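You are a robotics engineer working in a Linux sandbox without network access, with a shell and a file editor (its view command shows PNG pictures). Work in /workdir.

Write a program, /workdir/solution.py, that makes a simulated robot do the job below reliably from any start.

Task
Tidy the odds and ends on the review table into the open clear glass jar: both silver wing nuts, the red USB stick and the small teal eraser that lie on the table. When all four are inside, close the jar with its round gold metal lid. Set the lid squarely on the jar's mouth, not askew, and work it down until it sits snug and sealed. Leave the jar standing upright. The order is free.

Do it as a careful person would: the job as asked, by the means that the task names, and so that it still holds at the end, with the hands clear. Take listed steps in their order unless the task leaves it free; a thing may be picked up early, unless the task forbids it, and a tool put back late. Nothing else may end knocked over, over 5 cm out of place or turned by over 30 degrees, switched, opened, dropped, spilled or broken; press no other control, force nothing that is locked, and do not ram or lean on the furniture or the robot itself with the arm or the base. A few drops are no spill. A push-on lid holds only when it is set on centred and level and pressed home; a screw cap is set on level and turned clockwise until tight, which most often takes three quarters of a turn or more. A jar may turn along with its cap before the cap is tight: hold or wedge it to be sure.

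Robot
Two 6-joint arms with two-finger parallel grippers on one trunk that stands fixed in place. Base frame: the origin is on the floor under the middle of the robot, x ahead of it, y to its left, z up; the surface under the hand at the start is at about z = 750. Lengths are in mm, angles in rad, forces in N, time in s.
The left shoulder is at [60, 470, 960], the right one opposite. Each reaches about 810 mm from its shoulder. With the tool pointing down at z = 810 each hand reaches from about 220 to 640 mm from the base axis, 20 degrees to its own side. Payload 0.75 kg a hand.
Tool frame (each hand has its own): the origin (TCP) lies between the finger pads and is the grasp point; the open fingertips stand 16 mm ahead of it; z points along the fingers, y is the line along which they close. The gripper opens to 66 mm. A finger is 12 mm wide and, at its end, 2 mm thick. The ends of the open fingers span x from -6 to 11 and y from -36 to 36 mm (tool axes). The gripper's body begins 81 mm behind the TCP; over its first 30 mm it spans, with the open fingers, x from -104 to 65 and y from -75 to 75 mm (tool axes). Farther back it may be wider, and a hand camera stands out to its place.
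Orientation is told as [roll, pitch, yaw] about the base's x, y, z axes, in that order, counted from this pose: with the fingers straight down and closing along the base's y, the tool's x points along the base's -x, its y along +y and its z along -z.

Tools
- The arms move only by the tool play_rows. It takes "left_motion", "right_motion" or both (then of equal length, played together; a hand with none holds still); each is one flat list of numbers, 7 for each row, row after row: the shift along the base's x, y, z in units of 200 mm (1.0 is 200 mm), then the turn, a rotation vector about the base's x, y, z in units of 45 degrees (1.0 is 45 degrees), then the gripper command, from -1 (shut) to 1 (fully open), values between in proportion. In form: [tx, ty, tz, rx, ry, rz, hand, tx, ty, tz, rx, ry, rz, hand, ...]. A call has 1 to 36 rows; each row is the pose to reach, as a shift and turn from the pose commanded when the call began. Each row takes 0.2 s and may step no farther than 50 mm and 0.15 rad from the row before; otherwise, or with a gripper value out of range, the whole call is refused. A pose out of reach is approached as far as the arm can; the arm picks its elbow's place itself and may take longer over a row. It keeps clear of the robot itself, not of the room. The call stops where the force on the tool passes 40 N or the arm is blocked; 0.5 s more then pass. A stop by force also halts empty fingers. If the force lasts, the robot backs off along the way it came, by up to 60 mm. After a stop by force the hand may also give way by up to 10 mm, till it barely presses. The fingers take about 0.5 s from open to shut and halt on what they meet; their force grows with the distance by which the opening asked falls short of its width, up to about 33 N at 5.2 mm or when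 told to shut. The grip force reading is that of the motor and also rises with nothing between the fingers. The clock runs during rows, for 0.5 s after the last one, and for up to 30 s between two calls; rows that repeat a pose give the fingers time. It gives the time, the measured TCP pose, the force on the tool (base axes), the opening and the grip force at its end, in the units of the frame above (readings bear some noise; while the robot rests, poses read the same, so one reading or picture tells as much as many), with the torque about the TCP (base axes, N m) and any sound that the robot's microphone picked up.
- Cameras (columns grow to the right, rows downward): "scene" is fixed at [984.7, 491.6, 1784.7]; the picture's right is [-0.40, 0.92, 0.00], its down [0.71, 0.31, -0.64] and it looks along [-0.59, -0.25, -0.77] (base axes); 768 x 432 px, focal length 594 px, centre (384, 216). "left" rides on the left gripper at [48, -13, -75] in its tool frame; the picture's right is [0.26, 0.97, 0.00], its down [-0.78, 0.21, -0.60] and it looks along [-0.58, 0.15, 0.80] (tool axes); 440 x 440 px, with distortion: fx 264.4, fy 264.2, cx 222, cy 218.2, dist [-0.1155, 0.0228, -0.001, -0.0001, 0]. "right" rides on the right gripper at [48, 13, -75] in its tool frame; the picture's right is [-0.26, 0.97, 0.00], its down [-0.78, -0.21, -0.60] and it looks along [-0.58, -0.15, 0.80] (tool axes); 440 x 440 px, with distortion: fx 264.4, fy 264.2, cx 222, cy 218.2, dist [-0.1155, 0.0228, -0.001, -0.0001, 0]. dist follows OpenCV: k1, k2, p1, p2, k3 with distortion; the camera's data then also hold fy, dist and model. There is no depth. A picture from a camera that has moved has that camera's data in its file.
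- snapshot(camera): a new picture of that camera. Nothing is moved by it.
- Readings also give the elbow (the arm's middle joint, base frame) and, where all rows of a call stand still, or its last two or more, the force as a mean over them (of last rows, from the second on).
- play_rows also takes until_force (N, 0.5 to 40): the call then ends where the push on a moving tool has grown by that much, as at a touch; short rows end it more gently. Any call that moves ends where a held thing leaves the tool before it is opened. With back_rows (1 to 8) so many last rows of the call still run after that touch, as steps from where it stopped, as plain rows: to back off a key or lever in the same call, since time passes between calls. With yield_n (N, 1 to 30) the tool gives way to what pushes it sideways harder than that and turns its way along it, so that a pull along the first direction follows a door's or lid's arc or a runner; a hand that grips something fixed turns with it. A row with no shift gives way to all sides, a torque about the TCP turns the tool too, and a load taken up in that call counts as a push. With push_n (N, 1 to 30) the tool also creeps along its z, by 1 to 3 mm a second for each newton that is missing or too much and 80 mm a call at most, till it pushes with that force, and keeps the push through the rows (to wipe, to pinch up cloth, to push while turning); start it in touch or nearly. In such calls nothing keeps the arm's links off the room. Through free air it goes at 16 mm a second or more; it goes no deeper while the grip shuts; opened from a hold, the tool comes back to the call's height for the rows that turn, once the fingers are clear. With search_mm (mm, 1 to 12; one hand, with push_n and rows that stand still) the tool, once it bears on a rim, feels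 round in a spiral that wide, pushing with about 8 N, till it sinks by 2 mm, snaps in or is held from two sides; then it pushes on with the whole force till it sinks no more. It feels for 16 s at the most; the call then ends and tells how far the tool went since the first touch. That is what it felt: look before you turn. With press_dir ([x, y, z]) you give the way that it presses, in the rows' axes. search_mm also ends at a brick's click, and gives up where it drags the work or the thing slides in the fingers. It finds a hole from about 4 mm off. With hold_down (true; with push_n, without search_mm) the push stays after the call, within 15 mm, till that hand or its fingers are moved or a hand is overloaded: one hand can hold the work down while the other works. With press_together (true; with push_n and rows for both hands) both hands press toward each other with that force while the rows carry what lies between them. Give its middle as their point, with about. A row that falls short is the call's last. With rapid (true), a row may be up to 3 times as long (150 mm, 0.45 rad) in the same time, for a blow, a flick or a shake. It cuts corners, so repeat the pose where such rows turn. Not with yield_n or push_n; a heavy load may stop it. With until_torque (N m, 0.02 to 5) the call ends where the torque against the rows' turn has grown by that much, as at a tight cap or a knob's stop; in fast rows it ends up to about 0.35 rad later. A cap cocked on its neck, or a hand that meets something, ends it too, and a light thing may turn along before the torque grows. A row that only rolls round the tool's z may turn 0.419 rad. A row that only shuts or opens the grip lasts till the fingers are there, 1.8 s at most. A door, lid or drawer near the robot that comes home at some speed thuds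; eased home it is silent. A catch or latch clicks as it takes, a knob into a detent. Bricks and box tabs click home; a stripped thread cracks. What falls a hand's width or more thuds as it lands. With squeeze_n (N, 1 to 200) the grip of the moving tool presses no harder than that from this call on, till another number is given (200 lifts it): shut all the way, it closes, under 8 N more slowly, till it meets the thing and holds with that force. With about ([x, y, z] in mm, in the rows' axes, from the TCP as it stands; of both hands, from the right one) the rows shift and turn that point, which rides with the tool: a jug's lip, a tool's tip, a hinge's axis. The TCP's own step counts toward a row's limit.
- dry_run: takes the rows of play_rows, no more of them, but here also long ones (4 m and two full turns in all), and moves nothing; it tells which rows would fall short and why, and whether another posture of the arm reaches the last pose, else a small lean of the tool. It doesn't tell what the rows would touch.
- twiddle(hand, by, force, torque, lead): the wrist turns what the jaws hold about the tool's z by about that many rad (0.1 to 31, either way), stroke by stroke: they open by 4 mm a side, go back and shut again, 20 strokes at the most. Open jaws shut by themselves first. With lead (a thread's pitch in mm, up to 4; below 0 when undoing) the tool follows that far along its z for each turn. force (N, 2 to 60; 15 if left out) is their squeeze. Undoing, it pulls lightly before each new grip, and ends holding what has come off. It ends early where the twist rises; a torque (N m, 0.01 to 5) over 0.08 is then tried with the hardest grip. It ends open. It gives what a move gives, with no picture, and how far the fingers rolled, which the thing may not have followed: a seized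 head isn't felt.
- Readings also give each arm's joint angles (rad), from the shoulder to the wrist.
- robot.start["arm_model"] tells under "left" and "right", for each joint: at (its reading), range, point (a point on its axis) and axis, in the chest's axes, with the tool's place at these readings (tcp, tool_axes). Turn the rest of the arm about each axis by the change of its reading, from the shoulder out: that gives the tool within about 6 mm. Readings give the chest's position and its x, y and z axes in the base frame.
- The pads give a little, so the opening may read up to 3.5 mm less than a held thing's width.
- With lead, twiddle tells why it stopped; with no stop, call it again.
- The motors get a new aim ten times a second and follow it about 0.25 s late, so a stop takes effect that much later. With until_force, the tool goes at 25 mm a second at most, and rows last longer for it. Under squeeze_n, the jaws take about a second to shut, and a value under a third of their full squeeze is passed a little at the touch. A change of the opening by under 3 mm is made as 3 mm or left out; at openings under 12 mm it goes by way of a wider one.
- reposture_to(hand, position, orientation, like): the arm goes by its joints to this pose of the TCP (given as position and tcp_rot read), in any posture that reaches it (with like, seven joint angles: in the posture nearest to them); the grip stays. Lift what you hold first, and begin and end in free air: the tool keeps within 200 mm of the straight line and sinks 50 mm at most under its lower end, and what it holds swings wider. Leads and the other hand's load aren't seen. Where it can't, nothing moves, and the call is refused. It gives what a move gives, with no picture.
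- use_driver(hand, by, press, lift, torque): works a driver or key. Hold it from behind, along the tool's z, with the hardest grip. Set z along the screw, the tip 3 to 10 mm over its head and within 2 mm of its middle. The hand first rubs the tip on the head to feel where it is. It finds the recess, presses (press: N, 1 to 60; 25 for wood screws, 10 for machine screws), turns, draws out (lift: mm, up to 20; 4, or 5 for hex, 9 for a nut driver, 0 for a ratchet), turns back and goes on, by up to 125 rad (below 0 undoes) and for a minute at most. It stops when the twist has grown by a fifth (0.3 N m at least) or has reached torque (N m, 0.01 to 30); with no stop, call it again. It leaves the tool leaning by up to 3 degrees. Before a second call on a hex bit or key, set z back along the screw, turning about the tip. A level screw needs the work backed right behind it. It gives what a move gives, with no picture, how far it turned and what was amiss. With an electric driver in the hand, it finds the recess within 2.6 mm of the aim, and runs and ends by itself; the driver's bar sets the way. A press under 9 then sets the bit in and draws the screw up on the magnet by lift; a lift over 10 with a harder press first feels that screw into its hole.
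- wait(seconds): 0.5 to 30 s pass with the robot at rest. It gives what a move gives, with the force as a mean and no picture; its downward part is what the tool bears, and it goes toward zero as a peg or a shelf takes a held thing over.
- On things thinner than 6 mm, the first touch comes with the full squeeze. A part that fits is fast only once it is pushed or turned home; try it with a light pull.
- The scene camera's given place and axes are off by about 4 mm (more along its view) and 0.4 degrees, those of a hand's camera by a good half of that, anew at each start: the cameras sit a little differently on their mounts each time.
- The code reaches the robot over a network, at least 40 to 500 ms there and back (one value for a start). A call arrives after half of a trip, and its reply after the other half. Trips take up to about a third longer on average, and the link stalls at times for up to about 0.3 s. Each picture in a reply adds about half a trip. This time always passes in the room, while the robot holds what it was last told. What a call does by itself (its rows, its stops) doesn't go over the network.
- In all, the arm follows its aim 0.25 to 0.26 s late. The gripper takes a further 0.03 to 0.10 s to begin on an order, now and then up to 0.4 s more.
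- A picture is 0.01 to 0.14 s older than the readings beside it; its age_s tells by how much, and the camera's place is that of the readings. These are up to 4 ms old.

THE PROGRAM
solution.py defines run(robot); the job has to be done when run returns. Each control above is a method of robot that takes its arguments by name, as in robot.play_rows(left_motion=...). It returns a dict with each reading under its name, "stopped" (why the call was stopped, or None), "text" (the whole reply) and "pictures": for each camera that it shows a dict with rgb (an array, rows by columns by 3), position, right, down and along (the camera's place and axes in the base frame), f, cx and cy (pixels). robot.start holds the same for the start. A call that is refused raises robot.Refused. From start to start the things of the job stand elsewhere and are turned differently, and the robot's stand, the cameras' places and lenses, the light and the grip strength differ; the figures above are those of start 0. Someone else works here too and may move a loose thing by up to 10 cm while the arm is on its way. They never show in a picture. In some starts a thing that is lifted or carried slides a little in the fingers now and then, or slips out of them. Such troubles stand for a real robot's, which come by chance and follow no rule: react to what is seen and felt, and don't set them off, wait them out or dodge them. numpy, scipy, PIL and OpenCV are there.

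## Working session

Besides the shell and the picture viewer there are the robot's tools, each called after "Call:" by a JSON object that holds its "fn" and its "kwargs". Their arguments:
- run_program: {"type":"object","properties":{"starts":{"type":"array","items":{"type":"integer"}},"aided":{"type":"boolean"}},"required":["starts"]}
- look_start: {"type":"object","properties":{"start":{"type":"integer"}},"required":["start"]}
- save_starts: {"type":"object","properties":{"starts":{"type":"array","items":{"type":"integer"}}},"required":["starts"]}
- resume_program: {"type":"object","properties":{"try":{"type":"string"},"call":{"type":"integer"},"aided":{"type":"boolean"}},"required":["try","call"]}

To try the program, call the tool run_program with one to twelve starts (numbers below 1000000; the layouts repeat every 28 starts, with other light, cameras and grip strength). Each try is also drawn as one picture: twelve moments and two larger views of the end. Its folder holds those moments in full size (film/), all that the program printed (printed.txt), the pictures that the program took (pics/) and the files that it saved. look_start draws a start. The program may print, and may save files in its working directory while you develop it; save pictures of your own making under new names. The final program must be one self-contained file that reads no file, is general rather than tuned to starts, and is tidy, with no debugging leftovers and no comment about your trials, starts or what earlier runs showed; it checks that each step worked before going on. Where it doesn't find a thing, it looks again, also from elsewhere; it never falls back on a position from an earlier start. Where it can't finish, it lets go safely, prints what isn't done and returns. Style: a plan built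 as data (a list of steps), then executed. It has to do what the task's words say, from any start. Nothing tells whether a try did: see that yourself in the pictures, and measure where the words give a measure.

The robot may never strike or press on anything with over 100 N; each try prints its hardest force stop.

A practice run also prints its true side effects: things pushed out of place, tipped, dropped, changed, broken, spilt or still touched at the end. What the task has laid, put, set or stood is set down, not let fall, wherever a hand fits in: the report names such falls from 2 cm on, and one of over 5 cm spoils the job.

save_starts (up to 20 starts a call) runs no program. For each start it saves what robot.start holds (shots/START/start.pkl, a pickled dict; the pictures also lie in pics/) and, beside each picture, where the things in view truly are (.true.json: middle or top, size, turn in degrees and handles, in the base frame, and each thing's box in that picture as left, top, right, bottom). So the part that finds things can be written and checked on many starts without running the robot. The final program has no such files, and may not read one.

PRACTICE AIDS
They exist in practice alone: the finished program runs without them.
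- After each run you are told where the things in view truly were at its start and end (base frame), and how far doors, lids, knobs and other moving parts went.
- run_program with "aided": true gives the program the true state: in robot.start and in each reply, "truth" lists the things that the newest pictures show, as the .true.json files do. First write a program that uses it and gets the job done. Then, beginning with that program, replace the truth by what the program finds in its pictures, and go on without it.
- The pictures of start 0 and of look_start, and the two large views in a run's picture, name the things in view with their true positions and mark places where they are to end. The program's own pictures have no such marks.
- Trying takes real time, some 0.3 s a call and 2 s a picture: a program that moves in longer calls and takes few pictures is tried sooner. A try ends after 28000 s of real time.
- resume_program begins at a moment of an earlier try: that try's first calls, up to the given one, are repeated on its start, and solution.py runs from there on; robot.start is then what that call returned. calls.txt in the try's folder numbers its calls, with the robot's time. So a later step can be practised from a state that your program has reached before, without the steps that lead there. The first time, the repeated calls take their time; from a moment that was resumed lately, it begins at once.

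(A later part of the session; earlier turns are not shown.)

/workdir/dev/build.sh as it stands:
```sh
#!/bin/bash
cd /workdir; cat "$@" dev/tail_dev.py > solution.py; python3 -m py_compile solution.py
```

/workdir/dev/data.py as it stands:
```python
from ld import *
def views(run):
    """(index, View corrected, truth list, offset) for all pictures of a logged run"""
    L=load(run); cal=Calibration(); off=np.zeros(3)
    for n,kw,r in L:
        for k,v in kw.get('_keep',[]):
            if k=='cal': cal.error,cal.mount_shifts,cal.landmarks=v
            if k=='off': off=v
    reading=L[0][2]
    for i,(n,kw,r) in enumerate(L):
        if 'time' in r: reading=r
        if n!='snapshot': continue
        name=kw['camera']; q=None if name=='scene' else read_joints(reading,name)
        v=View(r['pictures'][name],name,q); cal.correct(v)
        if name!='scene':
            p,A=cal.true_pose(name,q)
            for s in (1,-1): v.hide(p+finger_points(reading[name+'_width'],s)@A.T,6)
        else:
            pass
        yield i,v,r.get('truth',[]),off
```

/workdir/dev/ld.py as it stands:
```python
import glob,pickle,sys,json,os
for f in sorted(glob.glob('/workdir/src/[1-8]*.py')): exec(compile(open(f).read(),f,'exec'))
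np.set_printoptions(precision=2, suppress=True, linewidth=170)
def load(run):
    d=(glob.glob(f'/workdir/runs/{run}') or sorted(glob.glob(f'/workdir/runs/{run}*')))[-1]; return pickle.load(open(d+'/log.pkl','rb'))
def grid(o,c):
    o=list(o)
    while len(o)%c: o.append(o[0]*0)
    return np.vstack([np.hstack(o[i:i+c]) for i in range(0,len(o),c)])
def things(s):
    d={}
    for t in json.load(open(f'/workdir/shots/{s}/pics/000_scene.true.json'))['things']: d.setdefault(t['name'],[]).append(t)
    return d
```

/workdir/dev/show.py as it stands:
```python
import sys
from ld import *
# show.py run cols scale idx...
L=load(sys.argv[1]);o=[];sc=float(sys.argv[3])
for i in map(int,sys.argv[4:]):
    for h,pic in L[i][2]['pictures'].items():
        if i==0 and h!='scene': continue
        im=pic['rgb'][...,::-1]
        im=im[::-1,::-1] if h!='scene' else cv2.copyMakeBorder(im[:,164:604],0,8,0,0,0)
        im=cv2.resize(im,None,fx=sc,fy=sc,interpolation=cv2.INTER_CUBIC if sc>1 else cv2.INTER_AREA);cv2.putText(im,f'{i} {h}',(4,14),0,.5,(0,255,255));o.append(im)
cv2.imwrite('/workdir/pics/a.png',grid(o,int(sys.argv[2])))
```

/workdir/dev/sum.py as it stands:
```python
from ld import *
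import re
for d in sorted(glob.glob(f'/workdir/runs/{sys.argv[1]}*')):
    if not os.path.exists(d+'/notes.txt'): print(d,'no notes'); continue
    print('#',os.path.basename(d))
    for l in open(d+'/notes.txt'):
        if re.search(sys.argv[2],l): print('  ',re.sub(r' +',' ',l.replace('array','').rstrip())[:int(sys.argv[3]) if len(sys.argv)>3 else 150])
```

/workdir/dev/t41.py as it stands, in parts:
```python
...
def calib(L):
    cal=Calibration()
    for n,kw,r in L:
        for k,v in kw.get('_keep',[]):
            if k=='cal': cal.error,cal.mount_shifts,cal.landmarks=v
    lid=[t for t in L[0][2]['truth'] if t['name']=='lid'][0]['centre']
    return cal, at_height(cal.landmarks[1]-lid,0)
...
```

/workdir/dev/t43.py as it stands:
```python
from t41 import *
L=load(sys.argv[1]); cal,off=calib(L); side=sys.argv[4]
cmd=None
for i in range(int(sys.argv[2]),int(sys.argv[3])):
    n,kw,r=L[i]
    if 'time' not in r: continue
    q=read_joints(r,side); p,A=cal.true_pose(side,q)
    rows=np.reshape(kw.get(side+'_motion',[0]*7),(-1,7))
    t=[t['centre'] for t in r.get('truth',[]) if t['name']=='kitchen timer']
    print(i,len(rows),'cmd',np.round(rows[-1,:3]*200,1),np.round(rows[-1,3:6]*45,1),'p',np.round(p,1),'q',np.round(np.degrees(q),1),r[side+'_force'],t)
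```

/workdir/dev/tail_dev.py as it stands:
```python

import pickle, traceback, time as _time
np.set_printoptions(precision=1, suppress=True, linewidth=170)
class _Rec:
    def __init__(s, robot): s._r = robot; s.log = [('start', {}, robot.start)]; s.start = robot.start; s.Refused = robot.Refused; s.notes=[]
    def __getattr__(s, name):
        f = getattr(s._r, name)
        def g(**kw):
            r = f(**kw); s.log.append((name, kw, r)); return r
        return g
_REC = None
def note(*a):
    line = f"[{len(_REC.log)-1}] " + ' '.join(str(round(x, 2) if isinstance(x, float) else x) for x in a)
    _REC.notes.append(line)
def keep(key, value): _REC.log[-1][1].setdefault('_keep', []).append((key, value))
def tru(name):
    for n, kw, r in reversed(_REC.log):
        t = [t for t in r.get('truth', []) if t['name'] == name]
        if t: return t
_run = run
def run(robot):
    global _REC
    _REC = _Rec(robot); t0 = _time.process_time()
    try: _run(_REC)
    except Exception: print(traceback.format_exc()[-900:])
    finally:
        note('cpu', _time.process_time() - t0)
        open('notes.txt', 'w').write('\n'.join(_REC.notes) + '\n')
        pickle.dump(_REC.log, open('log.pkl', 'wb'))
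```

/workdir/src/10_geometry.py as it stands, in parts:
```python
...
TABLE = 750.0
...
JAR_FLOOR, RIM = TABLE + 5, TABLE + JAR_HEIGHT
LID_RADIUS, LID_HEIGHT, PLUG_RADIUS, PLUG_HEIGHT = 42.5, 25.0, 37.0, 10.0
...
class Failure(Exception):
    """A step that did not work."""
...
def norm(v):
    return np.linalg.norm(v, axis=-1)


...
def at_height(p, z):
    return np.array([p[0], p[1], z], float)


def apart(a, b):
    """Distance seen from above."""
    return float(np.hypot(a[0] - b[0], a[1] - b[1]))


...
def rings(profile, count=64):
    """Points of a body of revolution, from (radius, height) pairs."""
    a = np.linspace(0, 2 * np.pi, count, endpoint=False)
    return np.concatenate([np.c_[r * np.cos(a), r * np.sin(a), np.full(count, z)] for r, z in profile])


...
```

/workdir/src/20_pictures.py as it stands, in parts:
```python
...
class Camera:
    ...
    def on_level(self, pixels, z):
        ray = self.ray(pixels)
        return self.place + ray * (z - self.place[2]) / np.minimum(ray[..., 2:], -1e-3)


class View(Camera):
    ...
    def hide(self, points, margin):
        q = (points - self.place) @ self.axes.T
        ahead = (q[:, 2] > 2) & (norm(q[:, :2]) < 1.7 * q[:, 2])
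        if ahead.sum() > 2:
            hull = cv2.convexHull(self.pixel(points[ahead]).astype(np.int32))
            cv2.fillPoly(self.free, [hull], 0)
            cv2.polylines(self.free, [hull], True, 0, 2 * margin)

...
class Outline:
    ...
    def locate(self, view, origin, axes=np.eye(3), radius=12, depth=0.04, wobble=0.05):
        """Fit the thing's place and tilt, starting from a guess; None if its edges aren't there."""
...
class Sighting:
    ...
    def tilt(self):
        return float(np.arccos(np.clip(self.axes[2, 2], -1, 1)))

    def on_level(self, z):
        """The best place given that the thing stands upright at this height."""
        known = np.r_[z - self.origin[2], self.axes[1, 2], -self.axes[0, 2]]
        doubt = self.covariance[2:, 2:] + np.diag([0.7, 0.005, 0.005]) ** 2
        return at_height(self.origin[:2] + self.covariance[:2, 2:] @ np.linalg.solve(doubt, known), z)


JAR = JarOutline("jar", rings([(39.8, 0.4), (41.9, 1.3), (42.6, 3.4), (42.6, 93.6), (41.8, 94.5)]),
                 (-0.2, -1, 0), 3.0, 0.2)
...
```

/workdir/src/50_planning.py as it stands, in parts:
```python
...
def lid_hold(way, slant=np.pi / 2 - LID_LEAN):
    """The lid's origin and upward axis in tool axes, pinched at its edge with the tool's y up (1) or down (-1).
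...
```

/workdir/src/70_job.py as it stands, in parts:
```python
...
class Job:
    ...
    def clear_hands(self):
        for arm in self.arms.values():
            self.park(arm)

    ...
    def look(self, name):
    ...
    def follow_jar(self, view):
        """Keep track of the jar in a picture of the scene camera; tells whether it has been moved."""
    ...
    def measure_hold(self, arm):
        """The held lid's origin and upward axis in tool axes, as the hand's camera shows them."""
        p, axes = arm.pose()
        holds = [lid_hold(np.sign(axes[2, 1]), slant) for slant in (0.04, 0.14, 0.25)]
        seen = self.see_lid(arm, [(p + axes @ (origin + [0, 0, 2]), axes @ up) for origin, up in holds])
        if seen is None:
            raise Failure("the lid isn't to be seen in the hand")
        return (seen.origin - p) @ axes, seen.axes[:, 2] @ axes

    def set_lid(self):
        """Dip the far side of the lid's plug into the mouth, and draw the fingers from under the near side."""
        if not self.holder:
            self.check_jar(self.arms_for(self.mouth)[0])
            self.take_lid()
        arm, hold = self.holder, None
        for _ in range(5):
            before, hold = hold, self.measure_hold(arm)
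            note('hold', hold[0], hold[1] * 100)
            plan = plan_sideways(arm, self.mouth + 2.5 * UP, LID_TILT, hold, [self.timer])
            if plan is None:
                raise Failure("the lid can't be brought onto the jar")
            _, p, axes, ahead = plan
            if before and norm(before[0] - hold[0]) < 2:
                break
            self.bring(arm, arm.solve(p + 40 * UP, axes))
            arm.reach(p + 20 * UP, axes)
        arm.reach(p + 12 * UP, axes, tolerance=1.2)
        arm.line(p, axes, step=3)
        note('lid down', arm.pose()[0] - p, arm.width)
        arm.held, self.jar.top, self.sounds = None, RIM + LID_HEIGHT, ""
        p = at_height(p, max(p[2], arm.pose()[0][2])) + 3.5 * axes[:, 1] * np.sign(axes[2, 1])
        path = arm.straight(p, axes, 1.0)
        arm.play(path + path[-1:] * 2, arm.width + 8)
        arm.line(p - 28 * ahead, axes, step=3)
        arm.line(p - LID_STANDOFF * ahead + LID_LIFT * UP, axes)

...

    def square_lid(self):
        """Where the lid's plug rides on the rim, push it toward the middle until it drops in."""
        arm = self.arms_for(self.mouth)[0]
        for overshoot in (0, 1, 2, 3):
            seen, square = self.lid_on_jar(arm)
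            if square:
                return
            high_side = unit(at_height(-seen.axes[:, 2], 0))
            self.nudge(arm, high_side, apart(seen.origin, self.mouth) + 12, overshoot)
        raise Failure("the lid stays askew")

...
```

```bash
cd /workdir/dev; python3 t43.py 015_start50 63 81 right
```

```text
63 1 cmd [0 0 0] [0 0 0] p [ 447.6 -218.7 1000.3] q [ 33.3 -76.9 126.5  -2.7 -42.1  90.9] [3.4, 0.9, 7.8] [[520.0, -170.0, 767.0]]
64 8 cmd [  -2.8    1.6 -181.9] [0.9 0.6 0.4] p [ 440.7 -219.4  817.4] q [ 34.  -37.8 124.7  -1.8 -78.7  90.4] [-5.9, -3.2, 10.6] [[520.0, -170.0, 767.0]]
66 3 cmd [24.9 15.8 31.7] [ 1.8 -2.7  0.2] p [ 462.4 -205.6  834.8] q [ 33.9 -39.8 120.6  -1.9 -74.2  90.5] [-6.9, -2.9, -9.6] [[520.0, -170.0, 767.0]]
67 2 cmd [ -7.1  -5.3 -22.1] [-1.6  2.1  0.1] p [ 461.3 -206.4  829.5] q [ 33.5 -38.9 120.6  -2.8 -74.8  90.5] [-2.9, 0.2, 4.5] [[520.0, -170.0, 767.0]]
68 2 cmd [ 4.   2.1 16.9] [ 0.9 -1.3 -0.5] p [ 462.9 -207.   832.6] q [ 33.5 -39.5 120.6  -2.5 -74.4  90.5] [3.7, 2.5, -12.0] [[520.0, -170.0, 767.0]]
69 2 cmd [ -4.5  -1.9 -16.4] [-1.1  1.7 -0.1] p [ 462.6 -207.8  831. ] q [ 33.5 -39.4 120.6  -2.3 -74.2  90.6] [4.2, 1.0, 4.6] [[520.0, -170.0, 767.0]]
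70 2 cmd [-0.8  1.2  0.8] [ 0.1 -0.3  0.1] p [ 461.2 -206.5  829.8] q [ 33.9 -39.2 120.7  -1.8 -74.4  90.6] [4.0, 1.1, 5.3] [[520.0, -170.0, 767.0]]
71 2 cmd [ 4.9  0.9 15.8] [ 0.9 -1.7  0.1] p [ 461.3 -206.6  830.3] q [ 33.9 -39.2 120.7  -1.7 -74.5  90.1] [1.3, 1.4, -10.1] [[520.0, -170.0, 767.0]]
72 6 cmd [ 19.8  12.8 -13.1] [-0.6  1.3  0.2] p [ 481.7 -193.1  830.6] q [ 33.8 -38.1 115.6  -1.9 -70.8  90.5] [-9.0, -5.2, 8.1] [[520.0, -170.0, 767.0]]
73 2 cmd [ 0.3 -0.1 13.6] [ 0.3 -0.9  0.1] p [ 481.4 -193.2  829.4] q [ 33.6 -38.4 115.7  -2.6 -69.9  90.5] [2.9, 2.8, -12.3] [[520.0, -170.0, 767.0]]
74 3 cmd [4.9 3.6 6.2] [ 1.  -1.  -0.3] p [ 484.8 -192.   832.9] q [ 33.8 -38.4 115.1  -1.9 -70.1  90.5] [-4.0, -5.5, -4.5] [[521.0, -170.0, 767.0]]
75 2 cmd [ -2.   -2.6 -17.9] [-1.5  1.7  0.1] p [ 485.  -191.8  833.1] q [ 33.8 -38.4 115.   -1.8 -70.1  90.5] [-6.0, -5.7, 5.8] [[521.0, -170.0, 767.0]]
76 3 cmd [ 1.8  1.8 -1.6] [-0.3  0.2  0.2] p [ 486.8 -190.   833. ] q [ 33.6 -38.4 114.5  -2.5 -69.4  90.6] [-10.2, -7.5, 10.0] [[523.0, -168.0, 767.0]]
77 2 cmd [ 1.2  1.8 -1.5] [-0.1  0.1 -0.2] p [ 488.3 -189.2  832. ] q [ 33.5 -38.  114.   -2.7 -69.5  90.6] [-10.3, -7.5, 9.9] [[525.0, -167.0, 767.0]]
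78 2 cmd [ 1.7  1.3 -1.3] [-0.3  0.3 -0.3] p [ 490.3 -189.   830.5] q [ 33.7 -38.  113.6  -2.  -68.4  90.6] [-10.2, -7.4, 10.2] [[527.0, -166.0, 767.0]]
79 2 cmd [1.2 2.7 1. ] [ 0.  -0.4  0.4] p [ 491.9 -187.1  829.6] q [ 33.7 -37.7 113.1  -2.1 -68.3  90.2] [-9.5, -5.9, 9.0] [[529.0, -164.0, 767.0]]
80 12 cmd [-41.8 -30.2  13.6] [ 1.2 -0.9 -0.2] p [ 449.6 -214.   830.3] q [ 33.9 -39.9 123.5  -1.8 -76.3  90.1] [7.0, 5.5, -13.3] [[529.0, -164.0, 767.0]]
```

```bash
cd /workdir/dev; cat > t47.py <<'EOF'
from t45 import *
for run,i,v,p,A,mid,sag in D:
    L=load(run); cal,off=calib(L)
    j=[t for t in L[i][2]['truth'] if t['name']=='glass storage jar']
    if not j: print(run[9:],i,'notruth',end=' ; '); continue
    c=at_height(j[0]['centre'],TABLE)+off
    way=np.sign(A[2,1]); o,up=lid_hold(way,.04)
    body = rings([(PLUG_RADIUS, 0), (LID_RADIUS, PLUG_HEIGHT), (LID_RADIUS, LID_HEIGHT)], 16)
    v.hide(p+(o + body @ np.array([[1, 0, 0], np.cross(up, [1, 0, 0]), up]))@A.T,8)
    s=JAR.locate(v,c+[3,-3,0],radius=24)
    print(run[9:],i,f'{apart(p+A@mid,c):.0f}',s and (np.round(s.on_level(TABLE)-c,1)[:2],round(float(s.share),2),round(float(s.in_sight),2)),end=' ; ')
EOF
python3 t47.py
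```

```text
45 149 234 None ; 45 154 1 (array([ 1., -0.]), 1.0, 0.51) ; 46 154 137 None ; 46 157 3 (array([3. , 3.4]), 0.89, 0.46) ; 47 162 247 None ; 47 165 7 (array([ 2.1, -0.4]), 1.0, 0.39) ; 47 169 1 (array([ 2. , -0.3]), 1.0, 0.41) ; 48 127 146 (array([0.8, 1.1]), 0.97, 0.21) ; 48 133 2 (array([0.5, 0.1]), 0.99, 0.49) ; 46 44 139 None ; 46 47 8 (array([2.5, 3.9]), 1.0, 0.35) ; 46 51 3 (array([2.6, 4.1]), 1.0, 0.38) ; 48 44 146 (array([1.1, 1.4]), 0.96, 0.19) ; 48 48 7 (array([-0.7, -0.2]), 0.98, 0.32) ; 48 52 1 (array([3.3, 4.1]), 1.0, 0.36) ; 48 53 1 (array([0.1, 0.9]), 0.98, 0.34) ; 48 57 14 (array([0. , 0.6]), 0.98, 0.41) ; 48 61 1 (array([3.1, 3.9]), 0.98, 0.37) ; 48 65 4 (array([3.4, 4. ]), 0.98, 0.36) ; 48 69 5 (array([3.1, 3.9]), 0.98, 0.34) ; 49 46 163 None ; 49 50 5 (array([3.9, 3.9]), 1.0, 0.34) ; 49 54 2 (array([3.6, 4. ]), 1.0, 0.36) ; 50 48 166 None ; 50 49 166 None ; 50 57 1 (array([-0.5,  0.3]), 1.0, 0.31) ; 50 65 1 (array([-0.3,  0.8]), 1.0, 0.33) ; 
```

```bash
cd /workdir; python3 - <<'EOF'
p='src/70_job.py'; s=open(p).read()
s=s.replace('''            before, hold = hold, self.measure_hold(arm)
''','''            jar_moved = hold is not None and self.follow_jar(self.look("scene"))
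            before, hold = hold, self.measure_hold(arm)
''')
s=s.replace("            if before and norm(before[0] - hold[0]) < 2:\n","            if before and norm(before[0] - hold[0]) < 2 and not jar_moved:\n")
old=s[s.index("        if seen is None:\n            raise Failure(\"the lid isn't on the jar\")"):s.index("    def square_lid(")]
new='''        if seen is None:
            self.clear_hands()
            self.follow_jar(self.look("scene"))
            raise Failure("the lid isn't on the jar")
        square = seen.tilt() < 0.06 and seen.origin[2] < RIM - 5
        if square:
            self.jar.place = at_height(seen.on_level(RIM - 8.5), TABLE)
        return seen, square

'''
s=s.replace(old,new)
open(p,'w').write(s)
EOF
dev/build.sh src/[1-8]*.py
```

```text
(no output)
```

Call:
{"fn": "run_program", "kwargs": {"starts": [51,52,53,54,55,56,57,58], "aided": true}}

```text
start 51: the program ran to its end; ended at 371 s after 187 calls; force stops 0; side effects: none; picture: runs/016_start51/film.png
truly, at the start (base frame, mm): wing nut middle [333.0, 88.0, 760.0], turned -53.0 degrees; glass storage jar middle [486.0, -105.0, 797.0], turned 59.0 degrees; wing nut middle [322.0, -1.0, 760.0], turned -65.0 degrees; usb stick middle [362.0, 217.0, 754.0], turned -144.0 degrees; eraser middle [415.0, -451.0, 756.0], turned -152.0 degrees; lid middle [470.0, -220.0, 825.0], turned -90.0 degrees; dial middle [470.0, -220.0, 798.0], turned to 0.0 degrees (shut 0.0, open 355.0); kitchen timer middle [470.0, -220.0, 767.0], turned -90.0 degrees; calliper slider middle [633.0, 56.0, 757.0], slid to 12.0 (shut 0.0, open 145.0); tare button middle [644.0, 154.0, 768.0], slid to -0.0 (shut 0.0, open 2.0); digital calliper middle [624.0, -1.0, 754.0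], turned -90.0 degrees; scale power button middle [644.0, 246.0, 768.0], slid to -0.0 (shut 0.0, open 2.0)
truly, at the end (base frame, mm): wing nut middle [483.0, -115.0, 776.0], turned -87.0 degrees; glass storage jar middle [486.0, -105.0, 797.0], turned 59.0 degrees; wing nut middle [482.0, -84.0, 766.0], turned 176.0 degrees; usb stick middle [468.0, -111.0, 766.0], turned 112.0 degrees; eraser middle [498.0, -109.0, 761.0], turned -111.0 degrees; dial middle [470.0, -220.0, 798.0], turned to 0.0 degrees (shut 0.0, open 355.0); kitchen timer middle [470.0, -220.0, 767.0], turned -90.0 degrees; rubber stamp middle [630.0, -480.0, 785.0], turned -90.0 degrees; lid middle [486.0, -105.0, 847.0], turned -92.0 degrees
truly, parts that move: dial turns from 0 (shut) to 355 (open) degrees: 0 at the start, 0 to 0 on the way, 0 at the end; calliper slider slides from 0 (shut) to 145 (open) mm: 12 at the start, 12 to 12 on the way, 12 at the end; tare button slides from 0 (shut) to 2 (open) mm: -0 at the start, -0 to -0 on the way, -0 at the end; scale power button slides from 0 (shut) to 2 (open) mm: -0 at the start, -0 to -0 on the way, -0 at the end; torch button slides from 0 (shut) to 2 (open) mm: -0 at the start, -0 to -0 on the way, -0 at the end; ink pad lid turns from 0 (shut) to 150 (open) degrees: -0 at the start, -0 to -0 on the way, -0 at the end; small carton lid turns from 0 (shut) to 150 (open) degrees: -0 at the start, -0 to -0 on the way, -0 at the end
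The jar is filled and sealed.

start 52: the program ran to its end; ended at 338 s after 172 calls; force stops 0; side effects: none; picture: runs/016_start52/film.png
truly, at the start (base frame, mm): wing nut middle [486.0, 84.0, 760.0], turned 87.0 degrees; glass storage jar middle [408.0, -43.0, 797.0], turned 92.0 degrees; wing nut middle [451.0, 178.0, 760.0], turned -71.0 degrees; usb stick middle [354.0, 300.0, 754.0], turned -160.0 degrees; eraser middle [529.0, -309.0, 756.0], turned 146.0 degrees; lid middle [470.0, -220.0, 825.0], turned -90.0 degrees; dial middle [470.0, -220.0, 798.0], turned to 0.0 degrees (shut 0.0, open 355.0); kitchen timer middle [470.0, -220.0, 767.0], turned -90.0 degrees; tare button middle [644.0, 154.0, 768.0], slid to -0.0 (shut 0.0, open 2.0); scale power button middle [644.0, 246.0, 768.0], slid to -0.0 (shut 0.0, open 2.0); calliper slider middle [633.0, 56.0, 757.0], slid to 12.0 (shut 0.0, open 145.0); digital calliper middle [624.0, -1.0, 754.0], turned -90.0 degrees
truly, at the end (base frame, mm): wing nut middle [407.0, -64.0, 774.0], turned 141.0 degrees; glass storage jar middle [409.0, -41.0, 797.0], turned 92.0 degrees; wing nut middle [439.0, -48.0, 776.0], turned -104.0 degrees; usb stick middle [414.0, -51.0, 769.0], turned -179.0 degrees; eraser middle [400.0, -38.0, 761.0], turned 71.0 degrees; dial middle [470.0, -220.0, 798.0], turned to 0.0 degrees (shut 0.0, open 355.0); kitchen timer middle [470.0, -220.0, 767.0], turned -90.0 degrees; rubber stamp middle [630.0, -480.0, 785.0], turned -90.0 degrees
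truly, parts that move: dial turns from 0 (shut) to 355 (open) degrees: 0 at the start, 0 to 0 on the way, 0 at the end; tare button slides from 0 (shut) to 2 (open) mm: -0 at the start, -0 to -0 on the way, -0 at the end; scale power button slides from 0 (shut) to 2 (open) mm: -0 at the start, -0 to -0 on the way, -0 at the end; calliper slider slides from 0 (shut) to 145 (open) mm: 12 at the start, 12 to 12 on the way, 12 at the end; torch button slides from 0 (shut) to 2 (open) mm: -0 at the start, -0 to -0 on the way, -0 at the end; ink pad lid turns from 0 (shut) to 150 (open) degrees: -0 at the start, -0 to -0 on the way, -0 at the end; small carton lid turns from 0 (shut) to 150 (open) degrees: -0 at the start, -0 to -0 on the way, -0 at the end
The jar is filled and sealed.

start 53: the program ran to its end; ended at 1032 s after 473 calls; force stops 0; side effects: none; picture: runs/016_start53/film.png
truly, at the start (base frame, mm): wing nut middle [515.0, 178.0, 760.0], turned -4.0 degrees; glass storage jar middle [438.0, 9.0, 797.0], turned -147.0 degrees; wing nut middle [409.0, 164.0, 760.0], turned -82.0 degrees; usb stick middle [358.0, 249.0, 754.0], turned -140.0 degrees; eraser middle [434.0, -257.0, 756.0], turned 123.0 degrees; lid middle [520.0, -220.0, 825.0], turned -90.0 degrees; dial middle [520.0, -220.0, 798.0], turned to 0.0 degrees (shut 0.0, open 355.0); kitchen timer middle [520.0, -220.0, 767.0], turned -90.0 degrees
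truly, at the end (base frame, mm): wing nut middle [469.0, -74.0, 777.0], turned 2.0 degrees; glass storage jar middle [448.0, -77.0, 797.0], turned -146.0 degrees; wing nut middle [457.0, -94.0, 775.0], turned -55.0 degrees; usb stick middle [358.0, 249.0, 754.0], turned -140.0 degrees; eraser middle [453.0, -79.0, 761.0], turned -167.0 degrees; lid middle [520.0, -220.0, 825.0], turned -90.0 degrees; dial middle [520.0, -220.0, 798.0], turned to 0.0 degrees (shut 0.0, open 355.0); kitchen timer middle [520.0, -220.0, 767.0], turned -90.0 degrees
truly, parts that move: dial turns from 0 (shut) to 355 (open) degrees: 0 at the start, 0 to 0 on the way, 0 at the end; calliper slider slides from 0 (shut) to 145 (open) mm: 12 at the start, 12 to 12 on the way, 12 at the end; ink pad lid turns from 0 (shut) to 150 (open) degrees: -0 at the start, -0 to -0 on the way, -0 at the end; torch button slides from 0 (shut) to 2 (open) mm: -0 at the start, -0 to -0 on the way, -0 at the end; tare button slides from 0 (shut) to 2 (open) mm: -0 at the start, -0 to -0 on the way, -0 at the end; scale power button slides from 0 (shut) to 2 (open) mm: -0 at the start, -0 to -0 on the way, -0 at the end; small carton lid turns from 0 (shut) to 150 (open) degrees: -0 at the start, -0 to -0 on the way, -0 at the end
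Trying to find the jar and the lid, and calibrate on them: the pictures of the jar and the lid don't agree.
Trying to put the USB stick into the jar: no USB stick is to be seen.
Trying to put the USB stick into the jar: no USB stick is to be seen.
Trying to put the USB stick into the jar: no USB stick is to be seen.
Trying to put the USB stick into the jar: no USB stick is to be seen.
Trying to put the USB stick into the jar: no USB stick is to be seen.
Trying to put the USB stick into the jar: no USB stick is to be seen.
Trying to put the USB stick into the jar: no USB stick is to be seen.
Not done: put the USB stick into the jar; set the lid on the jar; square the lid in the jar's mouth; press the lid home.

start 54: the program ran to its end; ended at 330 s after 174 calls; force stops 0; side effects: none; picture: runs/016_start54/film.png
truly, at the start (base frame, mm): wing nut middle [453.0, 188.0, 760.0], turned -125.0 degrees; glass storage jar middle [379.0, 32.0, 797.0], turned 89.0 degrees; wing nut middle [291.0, 193.0, 760.0], turned 13.0 degrees; usb stick middle [373.0, 398.0, 754.0], turned -136.0 degrees; eraser middle [299.0, -364.0, 756.0], turned -131.0 degrees; lid middle [420.0, -170.0, 825.0], turned -90.0 degrees; scale power button middle [594.0, 296.0, 768.0], slid to -0.0 (shut 0.0, open 2.0); tare button middle [594.0, 204.0, 768.0], slid to -0.0 (shut 0.0, open 2.0); dial middle [420.0, -170.0, 798.0], turned to 0.0 degrees (shut 0.0, open 355.0); kitchen timer middle [420.0, -170.0, 767.0], turned -90.0 degrees; calliper slider middle [583.0, 106.0, 757.0], slid to 12.0 (shut 0.0, open 145.0); digital scale middle [650.0, 250.0, 760.0], turned -90.0 degrees; digital calliper middle [574.0, 49.0, 754.0], turned -90.0 degrees
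truly, at the end (base frame, mm): wing nut middle [392.0, 41.0, 762.0], turned -145.0 degrees; glass storage jar middle [380.0, 34.0, 797.0], turned 89.0 degrees; wing nut middle [376.0, 19.0, 760.0], turned -107.0 degrees; usb stick middle [410.0, 20.0, 784.0], turned 104.0 degrees; eraser middle [372.0, 49.0, 766.0], turned -149.0 degrees; rubber stamp middle [580.0, -430.0, 785.0], turned -90.0 degrees; dial middle [421.0, -170.0, 798.0], turned to 0.0 degrees (shut 0.0, open 355.0); kitchen timer middle [421.0, -170.0, 767.0], turned -90.0 degrees; index card middle [575.0, -280.0, 751.0], turned -87.0 degrees; scale power button middle [594.0, 296.0, 768.0], slid to -0.0 (shut 0.0, open 2.0); small carton lid middle [651.0, 549.0, 779.0], turned to -0.0 degrees (shut 0.0, open 150.0)
truly, parts that move: scale power button slides from 0 (shut) to 2 (open) mm: -0 at the start, -0 to -0 on the way, -0 at the end; tare button slides from 0 (shut) to 2 (open) mm: -0 at the start, -0 to -0 on the way, -0 at the end; dial turns from 0 (shut) to 355 (open) degrees: 0 at the start, 0 to 0 on the way, 0 at the end; calliper slider slides from 0 (shut) to 145 (open) mm: 12 at the start, 12 to 12 on the way, 12 at the end; small carton lid turns from 0 (shut) to 150 (open) degrees: -0 at the start, -0 to -0 on the way, -0 at the end; ink pad lid turns from 0 (shut) to 150 (open) degrees: -0 at the start, -0 to -0 on the way, -0 at the end; torch button slides from 0 (shut) to 2 (open) mm: -0 at the start, -0 to -0 on the way, -0 at the end; turntable button slides from 0 (shut) to 2 (open) mm: -0 at the start, -0 to -0 on the way, -0 at the end
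The jar is filled and sealed.

start 55: the program ran to its end; ended at 325 s after 164 calls; force stops 0; side effects: none; picture: runs/016_start55/film.png
truly, at the start (base frame, mm): wing nut middle [449.0, 144.0, 760.0], turned -2.0 degrees; glass storage jar middle [445.0, 37.0, 797.0], turned 146.0 degrees; wing nut middle [434.0, 280.0, 760.0], turned -96.0 degrees; usb stick middle [354.0, 378.0, 754.0], turned 22.0 degrees; eraser middle [353.0, -327.0, 756.0], turned 7.0 degrees; lid middle [470.0, -120.0, 825.0], turned -90.0 degrees; dial middle [470.0, -120.0, 798.0], turned to 0.0 degrees (shut 0.0, open 355.0); kitchen timer middle [470.0, -120.0, 767.0], turned -90.0 degrees; padlock middle [640.0, -100.0, 757.0], turned -70.0 degrees; index card middle [625.0, -230.0, 751.0], turned -87.0 degrees; digital calliper middle [624.0, 99.0, 754.0], turned -90.0 degrees
truly, at the end (base frame, mm): wing nut middle [443.0, 37.0, 776.0], turned -46.0 degrees; glass storage jar middle [445.0, 37.0, 797.0], turned 145.0 degrees; wing nut middle [430.0, 54.0, 761.0], turned 41.0 degrees; usb stick middle [463.0, 28.0, 765.0], turned 58.0 degrees; eraser middle [447.0, 36.0, 761.0], turned 60.0 degrees; rubber stamp middle [630.0, -380.0, 785.0], turned -90.0 degrees; dial middle [470.0, -120.0, 798.0], turned to 0.0 degrees (shut 0.0, open 355.0)
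truly, parts that move: dial turns from 0 (shut) to 355 (open) degrees: 0 at the start, 0 to 0 on the way, 0 at the end; calliper slider slides from 0 (shut) to 145 (open) mm: 12 at the start, 12 to 12 on the way, 12 at the end; torch button slides from 0 (shut) to 2 (open) mm: -0 at the start, -0 to -0 on the way, -0 at the end; tare button slides from 0 (shut) to 2 (open) mm: -0 at the start, -0 to -0 on the way, -0 at the end; ink pad lid turns from 0 (shut) to 150 (open) degrees: -0 at the start, -0 to -0 on the way, -0 at the end; scale power button slides from 0 (shut) to 2 (open) mm: -0 at the start, -0 to -0 on the way, -0 at the end; small carton lid turns from 0 (shut) to 150 (open) degrees: -0 at the start, -0 to -0 on the way, -0 at the end
Trying to put the USB stick into the jar: the USB stick is no longer where it was.
The jar is filled and sealed.

start 56: the program ran to its end; ended at 489 s after 191 calls; force stops 0; side effects: none; picture: runs/016_start56/film.png
truly, at the start (base frame, mm): wing nut middle [597.0, 141.0, 760.0], turned -36.0 degrees; glass storage jar middle [457.0, 31.0, 797.0], turned 167.0 degrees; wing nut middle [350.0, 55.0, 760.0], turned 138.0 degrees; usb stick middle [414.0, 349.0, 754.0], turned 152.0 degrees; eraser middle [495.0, -413.0, 756.0], turned -5.0 degrees; lid middle [520.0, -170.0, 825.0], turned -90.0 degrees; dial middle [520.0, -170.0, 798.0], turned to 0.0 degrees (shut 0.0, open 355.0); kitchen timer middle [520.0, -170.0, 767.0], turned -90.0 degrees; tare button middle [694.0, 204.0, 768.0], slid to -0.0 (shut 0.0, open 2.0); calliper slider middle [683.0, 106.0, 757.0], slid to 12.0 (shut 0.0, open 145.0); scale power button middle [694.0, 296.0, 768.0], slid to -0.0 (shut 0.0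, open 2.0); digital calliper middle [674.0, 49.0, 754.0], turned -90.0 degrees; padlock middle [690.0, -150.0, 757.0], turned -70.0 degrees
truly, at the end (base frame, mm): wing nut middle [451.0, 12.0, 763.0], turned 56.0 degrees; glass storage jar middle [457.0, 31.0, 797.0], turned 167.0 degrees; wing nut middle [350.0, 55.0, 760.0], turned 138.0 degrees; usb stick middle [473.0, 32.0, 769.0], turned 99.0 degrees; eraser middle [451.0, 35.0, 761.0], turned 39.0 degrees; lid middle [520.0, -170.0, 825.0], turned -90.0 degrees; dial middle [520.0, -170.0, 798.0], turned to 0.0 degrees (shut 0.0, open 355.0); kitchen timer middle [520.0, -170.0, 767.0], turned -90.0 degrees
truly, parts that move: dial turns from 0 (shut) to 355 (open) degrees: 0 at the start, 0 to 0 on the way, 0 at the end; tare button slides from 0 (shut) to 2 (open) mm: -0 at the start, -0 to -0 on the way, -0 at the end; calliper slider slides from 0 (shut) to 145 (open) mm: 12 at the start, 12 to 12 on the way, 12 at the end; scale power button slides from 0 (shut) to 2 (open) mm: -0 at the start, -0 to -0 on the way, -0 at the end; torch button slides from 0 (shut) to 2 (open) mm: -0 at the start, -0 to -0 on the way, -0 at the end; ink pad lid turns from 0 (shut) to 150 (open) degrees: -0 at the start, -0 to -0 on the way, -0 at the end; small carton lid turns from 0 (shut) to 150 (open) degrees: -0 at the start, -0 to -0 on the way, -0 at the end
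Trying to put the other wing nut into the jar: the wing nut is no longer where it was.
Trying to put the other wing nut into the jar: the wing nut is no longer where it was.
Trying to put the other wing nut into the jar: the wing nut is no longer where it was.
Trying to put the other wing nut into the jar: the wing nut is no longer where it was.
Trying to put the other wing nut into the jar: the wing nut is no longer where it was.
Trying to put the other wing nut into the jar: the wing nut is no longer where it was.
Trying to put the other wing nut into the jar: the wing nut is no longer where it was.
Not done: put the other wing nut into the jar; set the lid on the jar; square the lid in the jar's mouth; press the lid home.

start 57: the program ran to its end; ended at 400 s after 192 calls; force stops 0; side effects: none; picture: runs/016_start57/film.png
truly, at the start (base frame, mm): wing nut middle [405.0, 157.0, 760.0], turned -134.0 degrees; glass storage jar middle [384.0, -44.0, 797.0], turned -58.0 degrees; wing nut middle [510.0, 98.0, 760.0], turned -149.0 degrees; usb stick middle [394.0, 357.0, 754.0], turned -32.0 degrees; eraser middle [596.0, -308.0, 756.0], turned 165.0 degrees; lid middle [520.0, -170.0, 825.0], turned -90.0 degrees; dial middle [520.0, -170.0, 798.0], turned to 0.0 degrees (shut 0.0, open 355.0); kitchen timer middle [520.0, -170.0, 767.0], turned -90.0 degrees; calliper slider middle [683.0, 106.0, 757.0], slid to 12.0 (shut 0.0, open 145.0)
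truly, at the end (base frame, mm): wing nut middle [421.0, 27.0, 761.0], turned 86.0 degrees; glass storage jar middle [395.0, 29.0, 797.0], turned -58.0 degrees; wing nut middle [409.0, 12.0, 768.0], turned 152.0 degrees; usb stick middle [384.0, 44.0, 768.0], turned 40.0 degrees; eraser middle [393.0, 28.0, 761.0], turned -126.0 degrees; dial middle [521.0, -170.0, 798.0], turned to 0.0 degrees (shut 0.0, open 355.0)
truly, parts that move: dial turns from 0 (shut) to 355 (open) degrees: 0 at the start, 0 to 0 on the way, 0 at the end; calliper slider slides from 0 (shut) to 145 (open) mm: 12 at the start, 12 to 12 on the way, 12 at the end; ink pad lid turns from 0 (shut) to 150 (open) degrees: -0 at the start, -0 to -0 on the way, -0 at the end; torch button slides from 0 (shut) to 2 (open) mm: -0 at the start, -0 to -0 on the way, -0 at the end; tare button slides from 0 (shut) to 2 (open) mm: -0 at the start, -0 to -0 on the way, -0 at the end; scale power button slides from 0 (shut) to 2 (open) mm: -0 at the start, -0 to -0 on the way, -0 at the end; small carton lid turns from 0 (shut) to 150 (open) degrees: -0 at the start, -0 to -0 on the way, -0 at the end
Trying to find the jar and the lid, and calibrate on them: the pictures of the jar and the lid don't agree.
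The jar is filled and sealed.

start 58: the program ran to its end; ended at 293 s after 169 calls; force stops 0; side effects: none; picture: runs/016_start58/film.png
truly, at the start (base frame, mm): wing nut middle [414.0, 236.0, 760.0], turned -126.0 degrees; glass storage jar middle [480.0, -56.0, 797.0], turned -11.0 degrees; wing nut middle [500.0, 182.0, 760.0], turned 119.0 degrees; usb stick middle [578.0, 243.0, 754.0], turned 123.0 degrees; eraser middle [501.0, -385.0, 756.0], turned -81.0 degrees; lid middle [520.0, -170.0, 825.0], turned -90.0 degrees; dial middle [520.0, -170.0, 798.0], turned to 0.0 degrees (shut 0.0, open 355.0); kitchen timer middle [520.0, -170.0, 767.0], turned -90.0 degrees; padlock middle [690.0, -150.0, 757.0], turned -70.0 degrees
truly, at the end (base frame, mm): wing nut middle [474.0, -74.0, 768.0], turned 58.0 degrees; glass storage jar middle [481.0, -56.0, 797.0], turned -12.0 degrees; wing nut middle [492.0, -81.0, 762.0], turned 169.0 degrees; usb stick middle [499.0, -49.0, 772.0], turned 104.0 degrees; eraser middle [476.0, -51.0, 761.0], turned -144.0 degrees; dial middle [520.0, -170.0, 798.0], turned to 0.0 degrees (shut 0.0, open 355.0)
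truly, parts that move: dial turns from 0 (shut) to 355 (open) degrees: 0 at the start, 0 to 0 on the way, 0 at the end; calliper slider slides from 0 (shut) to 145 (open) mm: 12 at the start, 12 to 12 on the way, 12 at the end; tare button slides from 0 (shut) to 2 (open) mm: -0 at the start, -0 to -0 on the way, -0 at the end; torch button slides from 0 (shut) to 2 (open) mm: -0 at the start, -0 to -0 on the way, -0 at the end; ink pad lid turns from 0 (shut) to 150 (open) degrees: -0 at the start, -0 to -0 on the way, -0 at the end; scale power button slides from 0 (shut) to 2 (open) mm: -0 at the start, -0 to -0 on the way, -0 at the end; small carton lid turns from 0 (shut) to 150 (open) degrees: -0 at the start, -0 to -0 on the way, -0 at the end; turntable button slides from 0 (shut) to 2 (open) mm: -0 at the start, -0 to -0 on the way, -0 at the end
The jar is filled and sealed.
```

```bash
cd /workdir/dev; python3 sum.py 016_start53 '.' 170 | sed -n 1,32p; python3 sum.py 016_start56 '.' 200 | sed -n 22,42p; python3 sum.py 016 'grip|lid in|lid down|push|hold' 110 | grep -v ==
```

```text
# 016_start53
   [0] == find the jar and the lid, and calibrate on them
   [30] misfit [ 1.3 0.8 0.8 0.9 3.1 0.9 1.1 0.5 0.8 1.5 3.3 1. 0.6 15.5 1. 1.4 1.2 1.2] [438.1 10. 750. ] [ 519.9 -219. 750. ]
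   [32] jar moved [448.9 -75.8 750. ] 0.56353784 0.92
   [32] !! the pictures of the jar and the lid don't agree
   [32] == find the jar and the lid, and calibrate on them
   [60] misfit [2. 1. 0.6 1.5 1.4 6.4 0.4 0.6 0.5 1.3 1.6 1.6 1. 1. 0.7 1. 0.5 1. 0.7 0.7 0.9 1.3 0.6 0.6 0.5 0.7] [450.7 -77.6 750. ] [ 521.8 -220.7 750. ]
   [62] == put the eraser into the jar
   [63] scene eraser [(([ 433.3, -254.1]), 0.91, 1.05), (([684.5, 158.5]), 0.76, 0.65), (([684.5, 243.2]), 0.62, 0.62)]
   [65] near eraser [ 433.3 -254.1] [(([ 435., -256.]), 123, 0.94, 0.68, 0.09, 1, 1)]
   [68] near eraser [ 435. -256.] [(([ 435.1, -256.4]), 120, 0.79, 0.82, 0.13, 1, 1)]
   [74] grip right True [-0. -0.6 0.6] 20.9 bank 7.0
   [77] jar [-0.2 0. 0. ] right 1.0 0.57
   [82] release [-0.7 -0.4 -0.5] 20.9 [ 0.2 0.6 -29.6]
   [84] == put the USB stick into the jar
   [86] scene USB stick [(([359.7, 243.2]), 0.91, 0.96)]
   [88] near USB stick [359.7 243.2] [(([362.1, 249. ]), 219, 0.98, 0.48, 1.03, 1, 0)]
   [90] scene USB stick []
   [92] near USB stick [ 330. -450.] []
   [94] near USB stick [ 450. -450.] []
   [96] near USB stick [ 570. -450.] []
   [98] near USB stick [ 330. -300.] []
   [100] near USB stick [ 450. -300.] []
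   [102] near USB stick [ 570. -300.] []
   [104] near USB stick [ 330. -150.] []
   [106] near USB stick [ 450. -150.] []
   [108] near USB stick [ 570. -150.] []
   [110] near USB stick [330. 0.] []
   [112] near USB stick [450. 0.] []
   [115] near USB stick [570. 0.] []
   [117] near USB stick [330. 150.] [(([362.1, 249.6]), 222, 0.96, 0.69, 1.05, 1, 0)]
   [119] near USB stick [450. 150.] []
   [81] grip left True [-1.1 0.8 -0.7] 11.6 bank 0.0
   [84] jar [-0.3 -0.1 0. ] left 0.84 0.85
   [87] release [-2.1 1.2 -0.9] 11.6 [ 7.5 -9.3 -28.4]
   [89] == put the other wing nut into the jar
   [91] scene wing nut [(([684.3, -59.3]), 0.78, 0.82), (([ 336.2, -506.2]), 0.77, 0.81), (([346.1, 56.4]), 0.77, 0.81)]
   [93] near wing nut [684.3 -59.3] [(([677.1, -56.2]), 147, 0.8, 0.4, 0.73, 1, 0), (([679. , -5.6]), 90, 0.77, 0.31, 0.94, 0, 0)]
   [95] scene wing nut [(([ 336.2, -505.2]), 0.79, 0.83), (([346.1, 56.4]), 0.77, 0.81), (([ 207.3, -265.3]), 0.75, 0.68)]
   [97] near wing nut [ 336.2 -505.2] []
   [99] scene wing nut [(([346.1, 56.4]), 0.76, 0.8), (([ 207.3, -265.3]), 0.74, 0.67), (([684.2, 1. ]), 0.61, 0.65)]
   [101] near wing nut [346.1 56.4] [(([345.4, 58.2]), 141, 0.68, 0.24, 1.05, 1, 1)]
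   [104] near wing nut [345.4 58.2] []
   [104] !! the wing nut is no longer where it was
   [104] == put the other wing nut into the jar
   [106] scene wing nut [(([684.3, -59.3]), 0.78, 0.82), (([ 336.2, -505.2]), 0.77, 0.81), (([346.1, 56.4]), 0.76, 0.8)]
   [108] near wing nut [684.3 -59.3] [(([677. , -55.4]), 147, 0.8, 0.4, 0.71, 1, 0), (([675.1, -9.5]), 66, 0.73, 0.29, 0.5, 0, 0)]
   [110] scene wing nut [(([ 336.2, -505.2]), 0.78, 0.82), (([346.1, 56.4]), 0.76, 0.8), (([ 207.3, -265.3]), 0.74, 0.67)]
   [112] near wing nut [ 336.2 -505.2] []
   [114] scene wing nut [(([346.1, 56.4]), 0.77, 0.81), (([ 207.3, -266.3]), 0.74, 0.67), (([684.2, 2. ]), 0.61, 0.65)]
   [116] near wing nut [346.1 56.4] [(([345.4, 58.2]), 141, 0.69, 0.24, 1.18, 1, 1)]
   [119] near wing nut [345.4 58.2] [(([314.1, -2.1]), 285, 0.64, 0.25, 0.91, 0, 0)]
   [119] !! the wing nut is no longer where it was
# 016_start51
   [44] grip right True [-0.5 -0.8 0.1] 20.9 bank 0.0
   [65] grip left True [-1.3 3.2 -0.8] 16.9 bank 0.0
   [90] grip left True [-1.6 0.9 -0.5] 11.7 bank 0.0
   [112] grip right True [-1. -2.5 -0.9] 11.4 bank 0.0
   [133] lid in [ 0.9 -0. 0.3] 45.1 [108.3 112.6 90. 88.5 96.8 112.9]
   [134] lid grip [1.4 0.3 1. ] 24.2
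   [136] hold [ 3.1 -12. 44.5] [ -1.1 100. -0.1]
   [140] hold [ 2.8 -11.6 51.2] [ -0.7 100. -3. ]
   [145] hold [ 2.7 -11.6 47.1] [ -0.4 100. -2.1]
   [151] hold [ 2.8 -11. 49.7] [ -0.6 100. -2.7]
   [156] hold [ 2.9 -10.8 47.5] [ -0.3 100. -2.2]
   [170] lid down [-1.1 0.1 -0.5] 24.2
   [182] push 3 [-12.9 -12.2 0. ] [-1.5 0.1 1.6]
   [183] push 3 [13.4 11.1 11.2] [-1.7 -0.4 0.6] snap
# 016_start52
   [46] grip right True [0.1 0.5 0.2] 20.9 bank 0.0
   [70] grip left True [ 0.1 -0.1 -0.9] 16.8 bank 0.0
   [92] grip left True [ 0.7 0.7 -0.7] 11.6 bank 0.0
   [111] grip left True [-1.4 1.1 -0.5] 11.6 bank 0.0
   [139] lid in [-2.2 -0.7 0.1] 44.7 [108.5 73.8 86.4 97.5 63.6 98. ]
   [140] lid grip [-1.7 -0.3 0.9] 24.1
   [142] hold [ 2.1 -10.6 48.2] [ -0.4 100. -3. ]
   [149] hold [ 2.1 -10.6 48.2] [ -0.7 100. -2.9]
   [156] lid down [ 1.4 -1.6 -2.1] 24.1
   [167] push 3 [2.6 4.6 5.5] [0.3 0. 0.9]
   [168] push 3 [ 4.3 6.8 11.4] [ 0.4 -0.4 -0.2] snap
# 016_start53
   [74] grip right True [-0. -0.6 0.6] 20.9 bank 7.0
   [444] grip left True [ 1.7 0.4 -0.2] 11.6 bank 0.0
   [464] grip left True [-0.6 0.2 -0.1] 11.7 bank 0.0
# 016_start54
   [44] grip right True [-1.3 0.4 -0.1] 21.1 bank 0.0
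   [64] grip left True [-1.2 -0.4 0.2] 16.6 bank 0.0
   [83] grip left True [-0.5 1.1 -0.6] 11.5 bank 0.0
   [105] grip left True [-2.1 0.9 -1.1] 11.5 bank 0.0
   [126] lid in [0.1 1.8 0.2] 45.1 [69.7 74. 73.8 71.2 65. 70.8]
   [127] lid grip [0.6 1.9 1. ] 24.1
   [129] hold [ 1.6 -11.9 44.4] [ 0.7 100. -1.5]
   [134] hold [ 0.6 -11.9 49.2] [ 1.1 100. -2.2]
   [139] hold [ 1. -11.4 44.6] [ 1. 100. -1.3]
   [144] hold [ 0.9 -12.3 51.6] [ 1. 100. -3.]
   [148] hold [ 0.8 -11.7 44.9] [ 0.9 100. -1.3]
   [158] lid down [-1.5 -2.1 -1.5] 24.1
   [170] push 3 [ 11.2 -12.4 9.2] [ 0.2 -0.4 0.9] snap
# 016_start55
   [43] grip right True [ 1.1 -0.4 0.5] 20.9 bank 0.0
   [75] grip left True [-1.4 0.7 -0.2] 16.9 bank 0.0
   [97] grip left True [-0.3 -0.2 -0.6] 11.5 bank 0.0
   [119] grip left True [-0.7 0.1 -0.8] 11.5 bank -7.0
   [138] lid in [ 0.5 -0.4 -1.4] 44.6 [113.3 101.4 80.1 75.9 105.3 124.4]
   [139] lid grip [ 0.8 0. -1.4] 24.5
   [141] hold [ 3.4 -9.7 44.7] [ 0.8 99.8 -5.6]
   [145] hold [ 3.5 -9.3 44.8] [ 0.7 99.8 -5.5]
   [148] lid down [ 0.6 -0.1 1.4] 24.5
   [160] push 3 [-4.4 7. 2.6] [-0.6 -0.6 0.9] snap
# 016_start56
   [42] grip right True [ 0.3 -1.3 -0.7] 21.0 bank 0.0
   [61] grip left True [-2.4 0.6 -1.4] 16.9 bank 0.0
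   [81] grip left True [-1.1 0.8 -0.7] 11.6 bank 0.0
# 016_start57
   [73] grip right True [ 1.8 -0.8 0.3] 20.9 bank 0.0
   [94] grip left True [ 1.1 2.5 -0.1] 16.7 bank 0.0
   [117] grip left True [-1.9 2.4 -0.5] 11.8 bank 0.0
   [139] grip left True [-1.8 2.5 -1.1] 11.8 bank -7.0
   [161] lid in [ 2.8 -2.2 -1.1] 44.8 [105.9 91.5 91. 105.3 116.4 124.4]
   [162] lid grip [ 3.7 -1.6 -1.4] 24.3
   [164] hold [ 5.3 -10.6 44.4] [-0.1 99.9 -4.1]
   [170] hold [ 5.4 -10.9 44.5] [-0.1 99.9 -3.6]
   [175] lid down [-0.6 -0.9 0.6] 24.3
   [188] push 3 [ 0. -0.2 6.9] [2.2 0.4 0.6] snap
# 016_start58
   [42] grip right True [ 1. -1. 0.6] 20.9 bank 0.0
   [61] grip left True [ 0.2 0.2 -2.1] 16.8 bank 0.0
   [90] grip left True [-3.5 0.4 -2.6] 11.5 bank 0.0
   [116] grip left True [-0.4 -0.4 -1.4] 11.5 bank 0.0
   [137] lid in [-1. 0.9 -2.2] 44.9 [104.8 99.4 100.9 119.6 93.3 140. ]
   [138] lid grip [-0.7 1.5 -2.4] 24.6
   [140] hold [ 1.4 -9.2 45. ] [-0.2 99.7 -8.1]
   [145] hold [ 1.5 -8.9 45.1] [-0.3 99.7 -7.9]
   [152] lid down [-0.9 0.8 1. ] 24.6
   [164] push 3 [-9.2 -8.2 3.5] [0.3 0.2 2.6]
   [165] push 3 [-4.6 -4.7 7.1] [-0.3 0. 1.4] snap
```

```bash
cd /workdir/dev; python3 show.py 016_start53 3 0.9 0 88 117; cp ../pics/a.png /tmp/a1.png; python3 show.py 016_start56 3 0.9 0 101 104; python3 -c "
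import cv2,numpy as np
cv2.imwrite('/workdir/pics/a.png',np.vstack([cv2.imread('/tmp/a1.png'),cv2.imread('/workdir/pics/a.png')]))"
```

```text
(no output)
```

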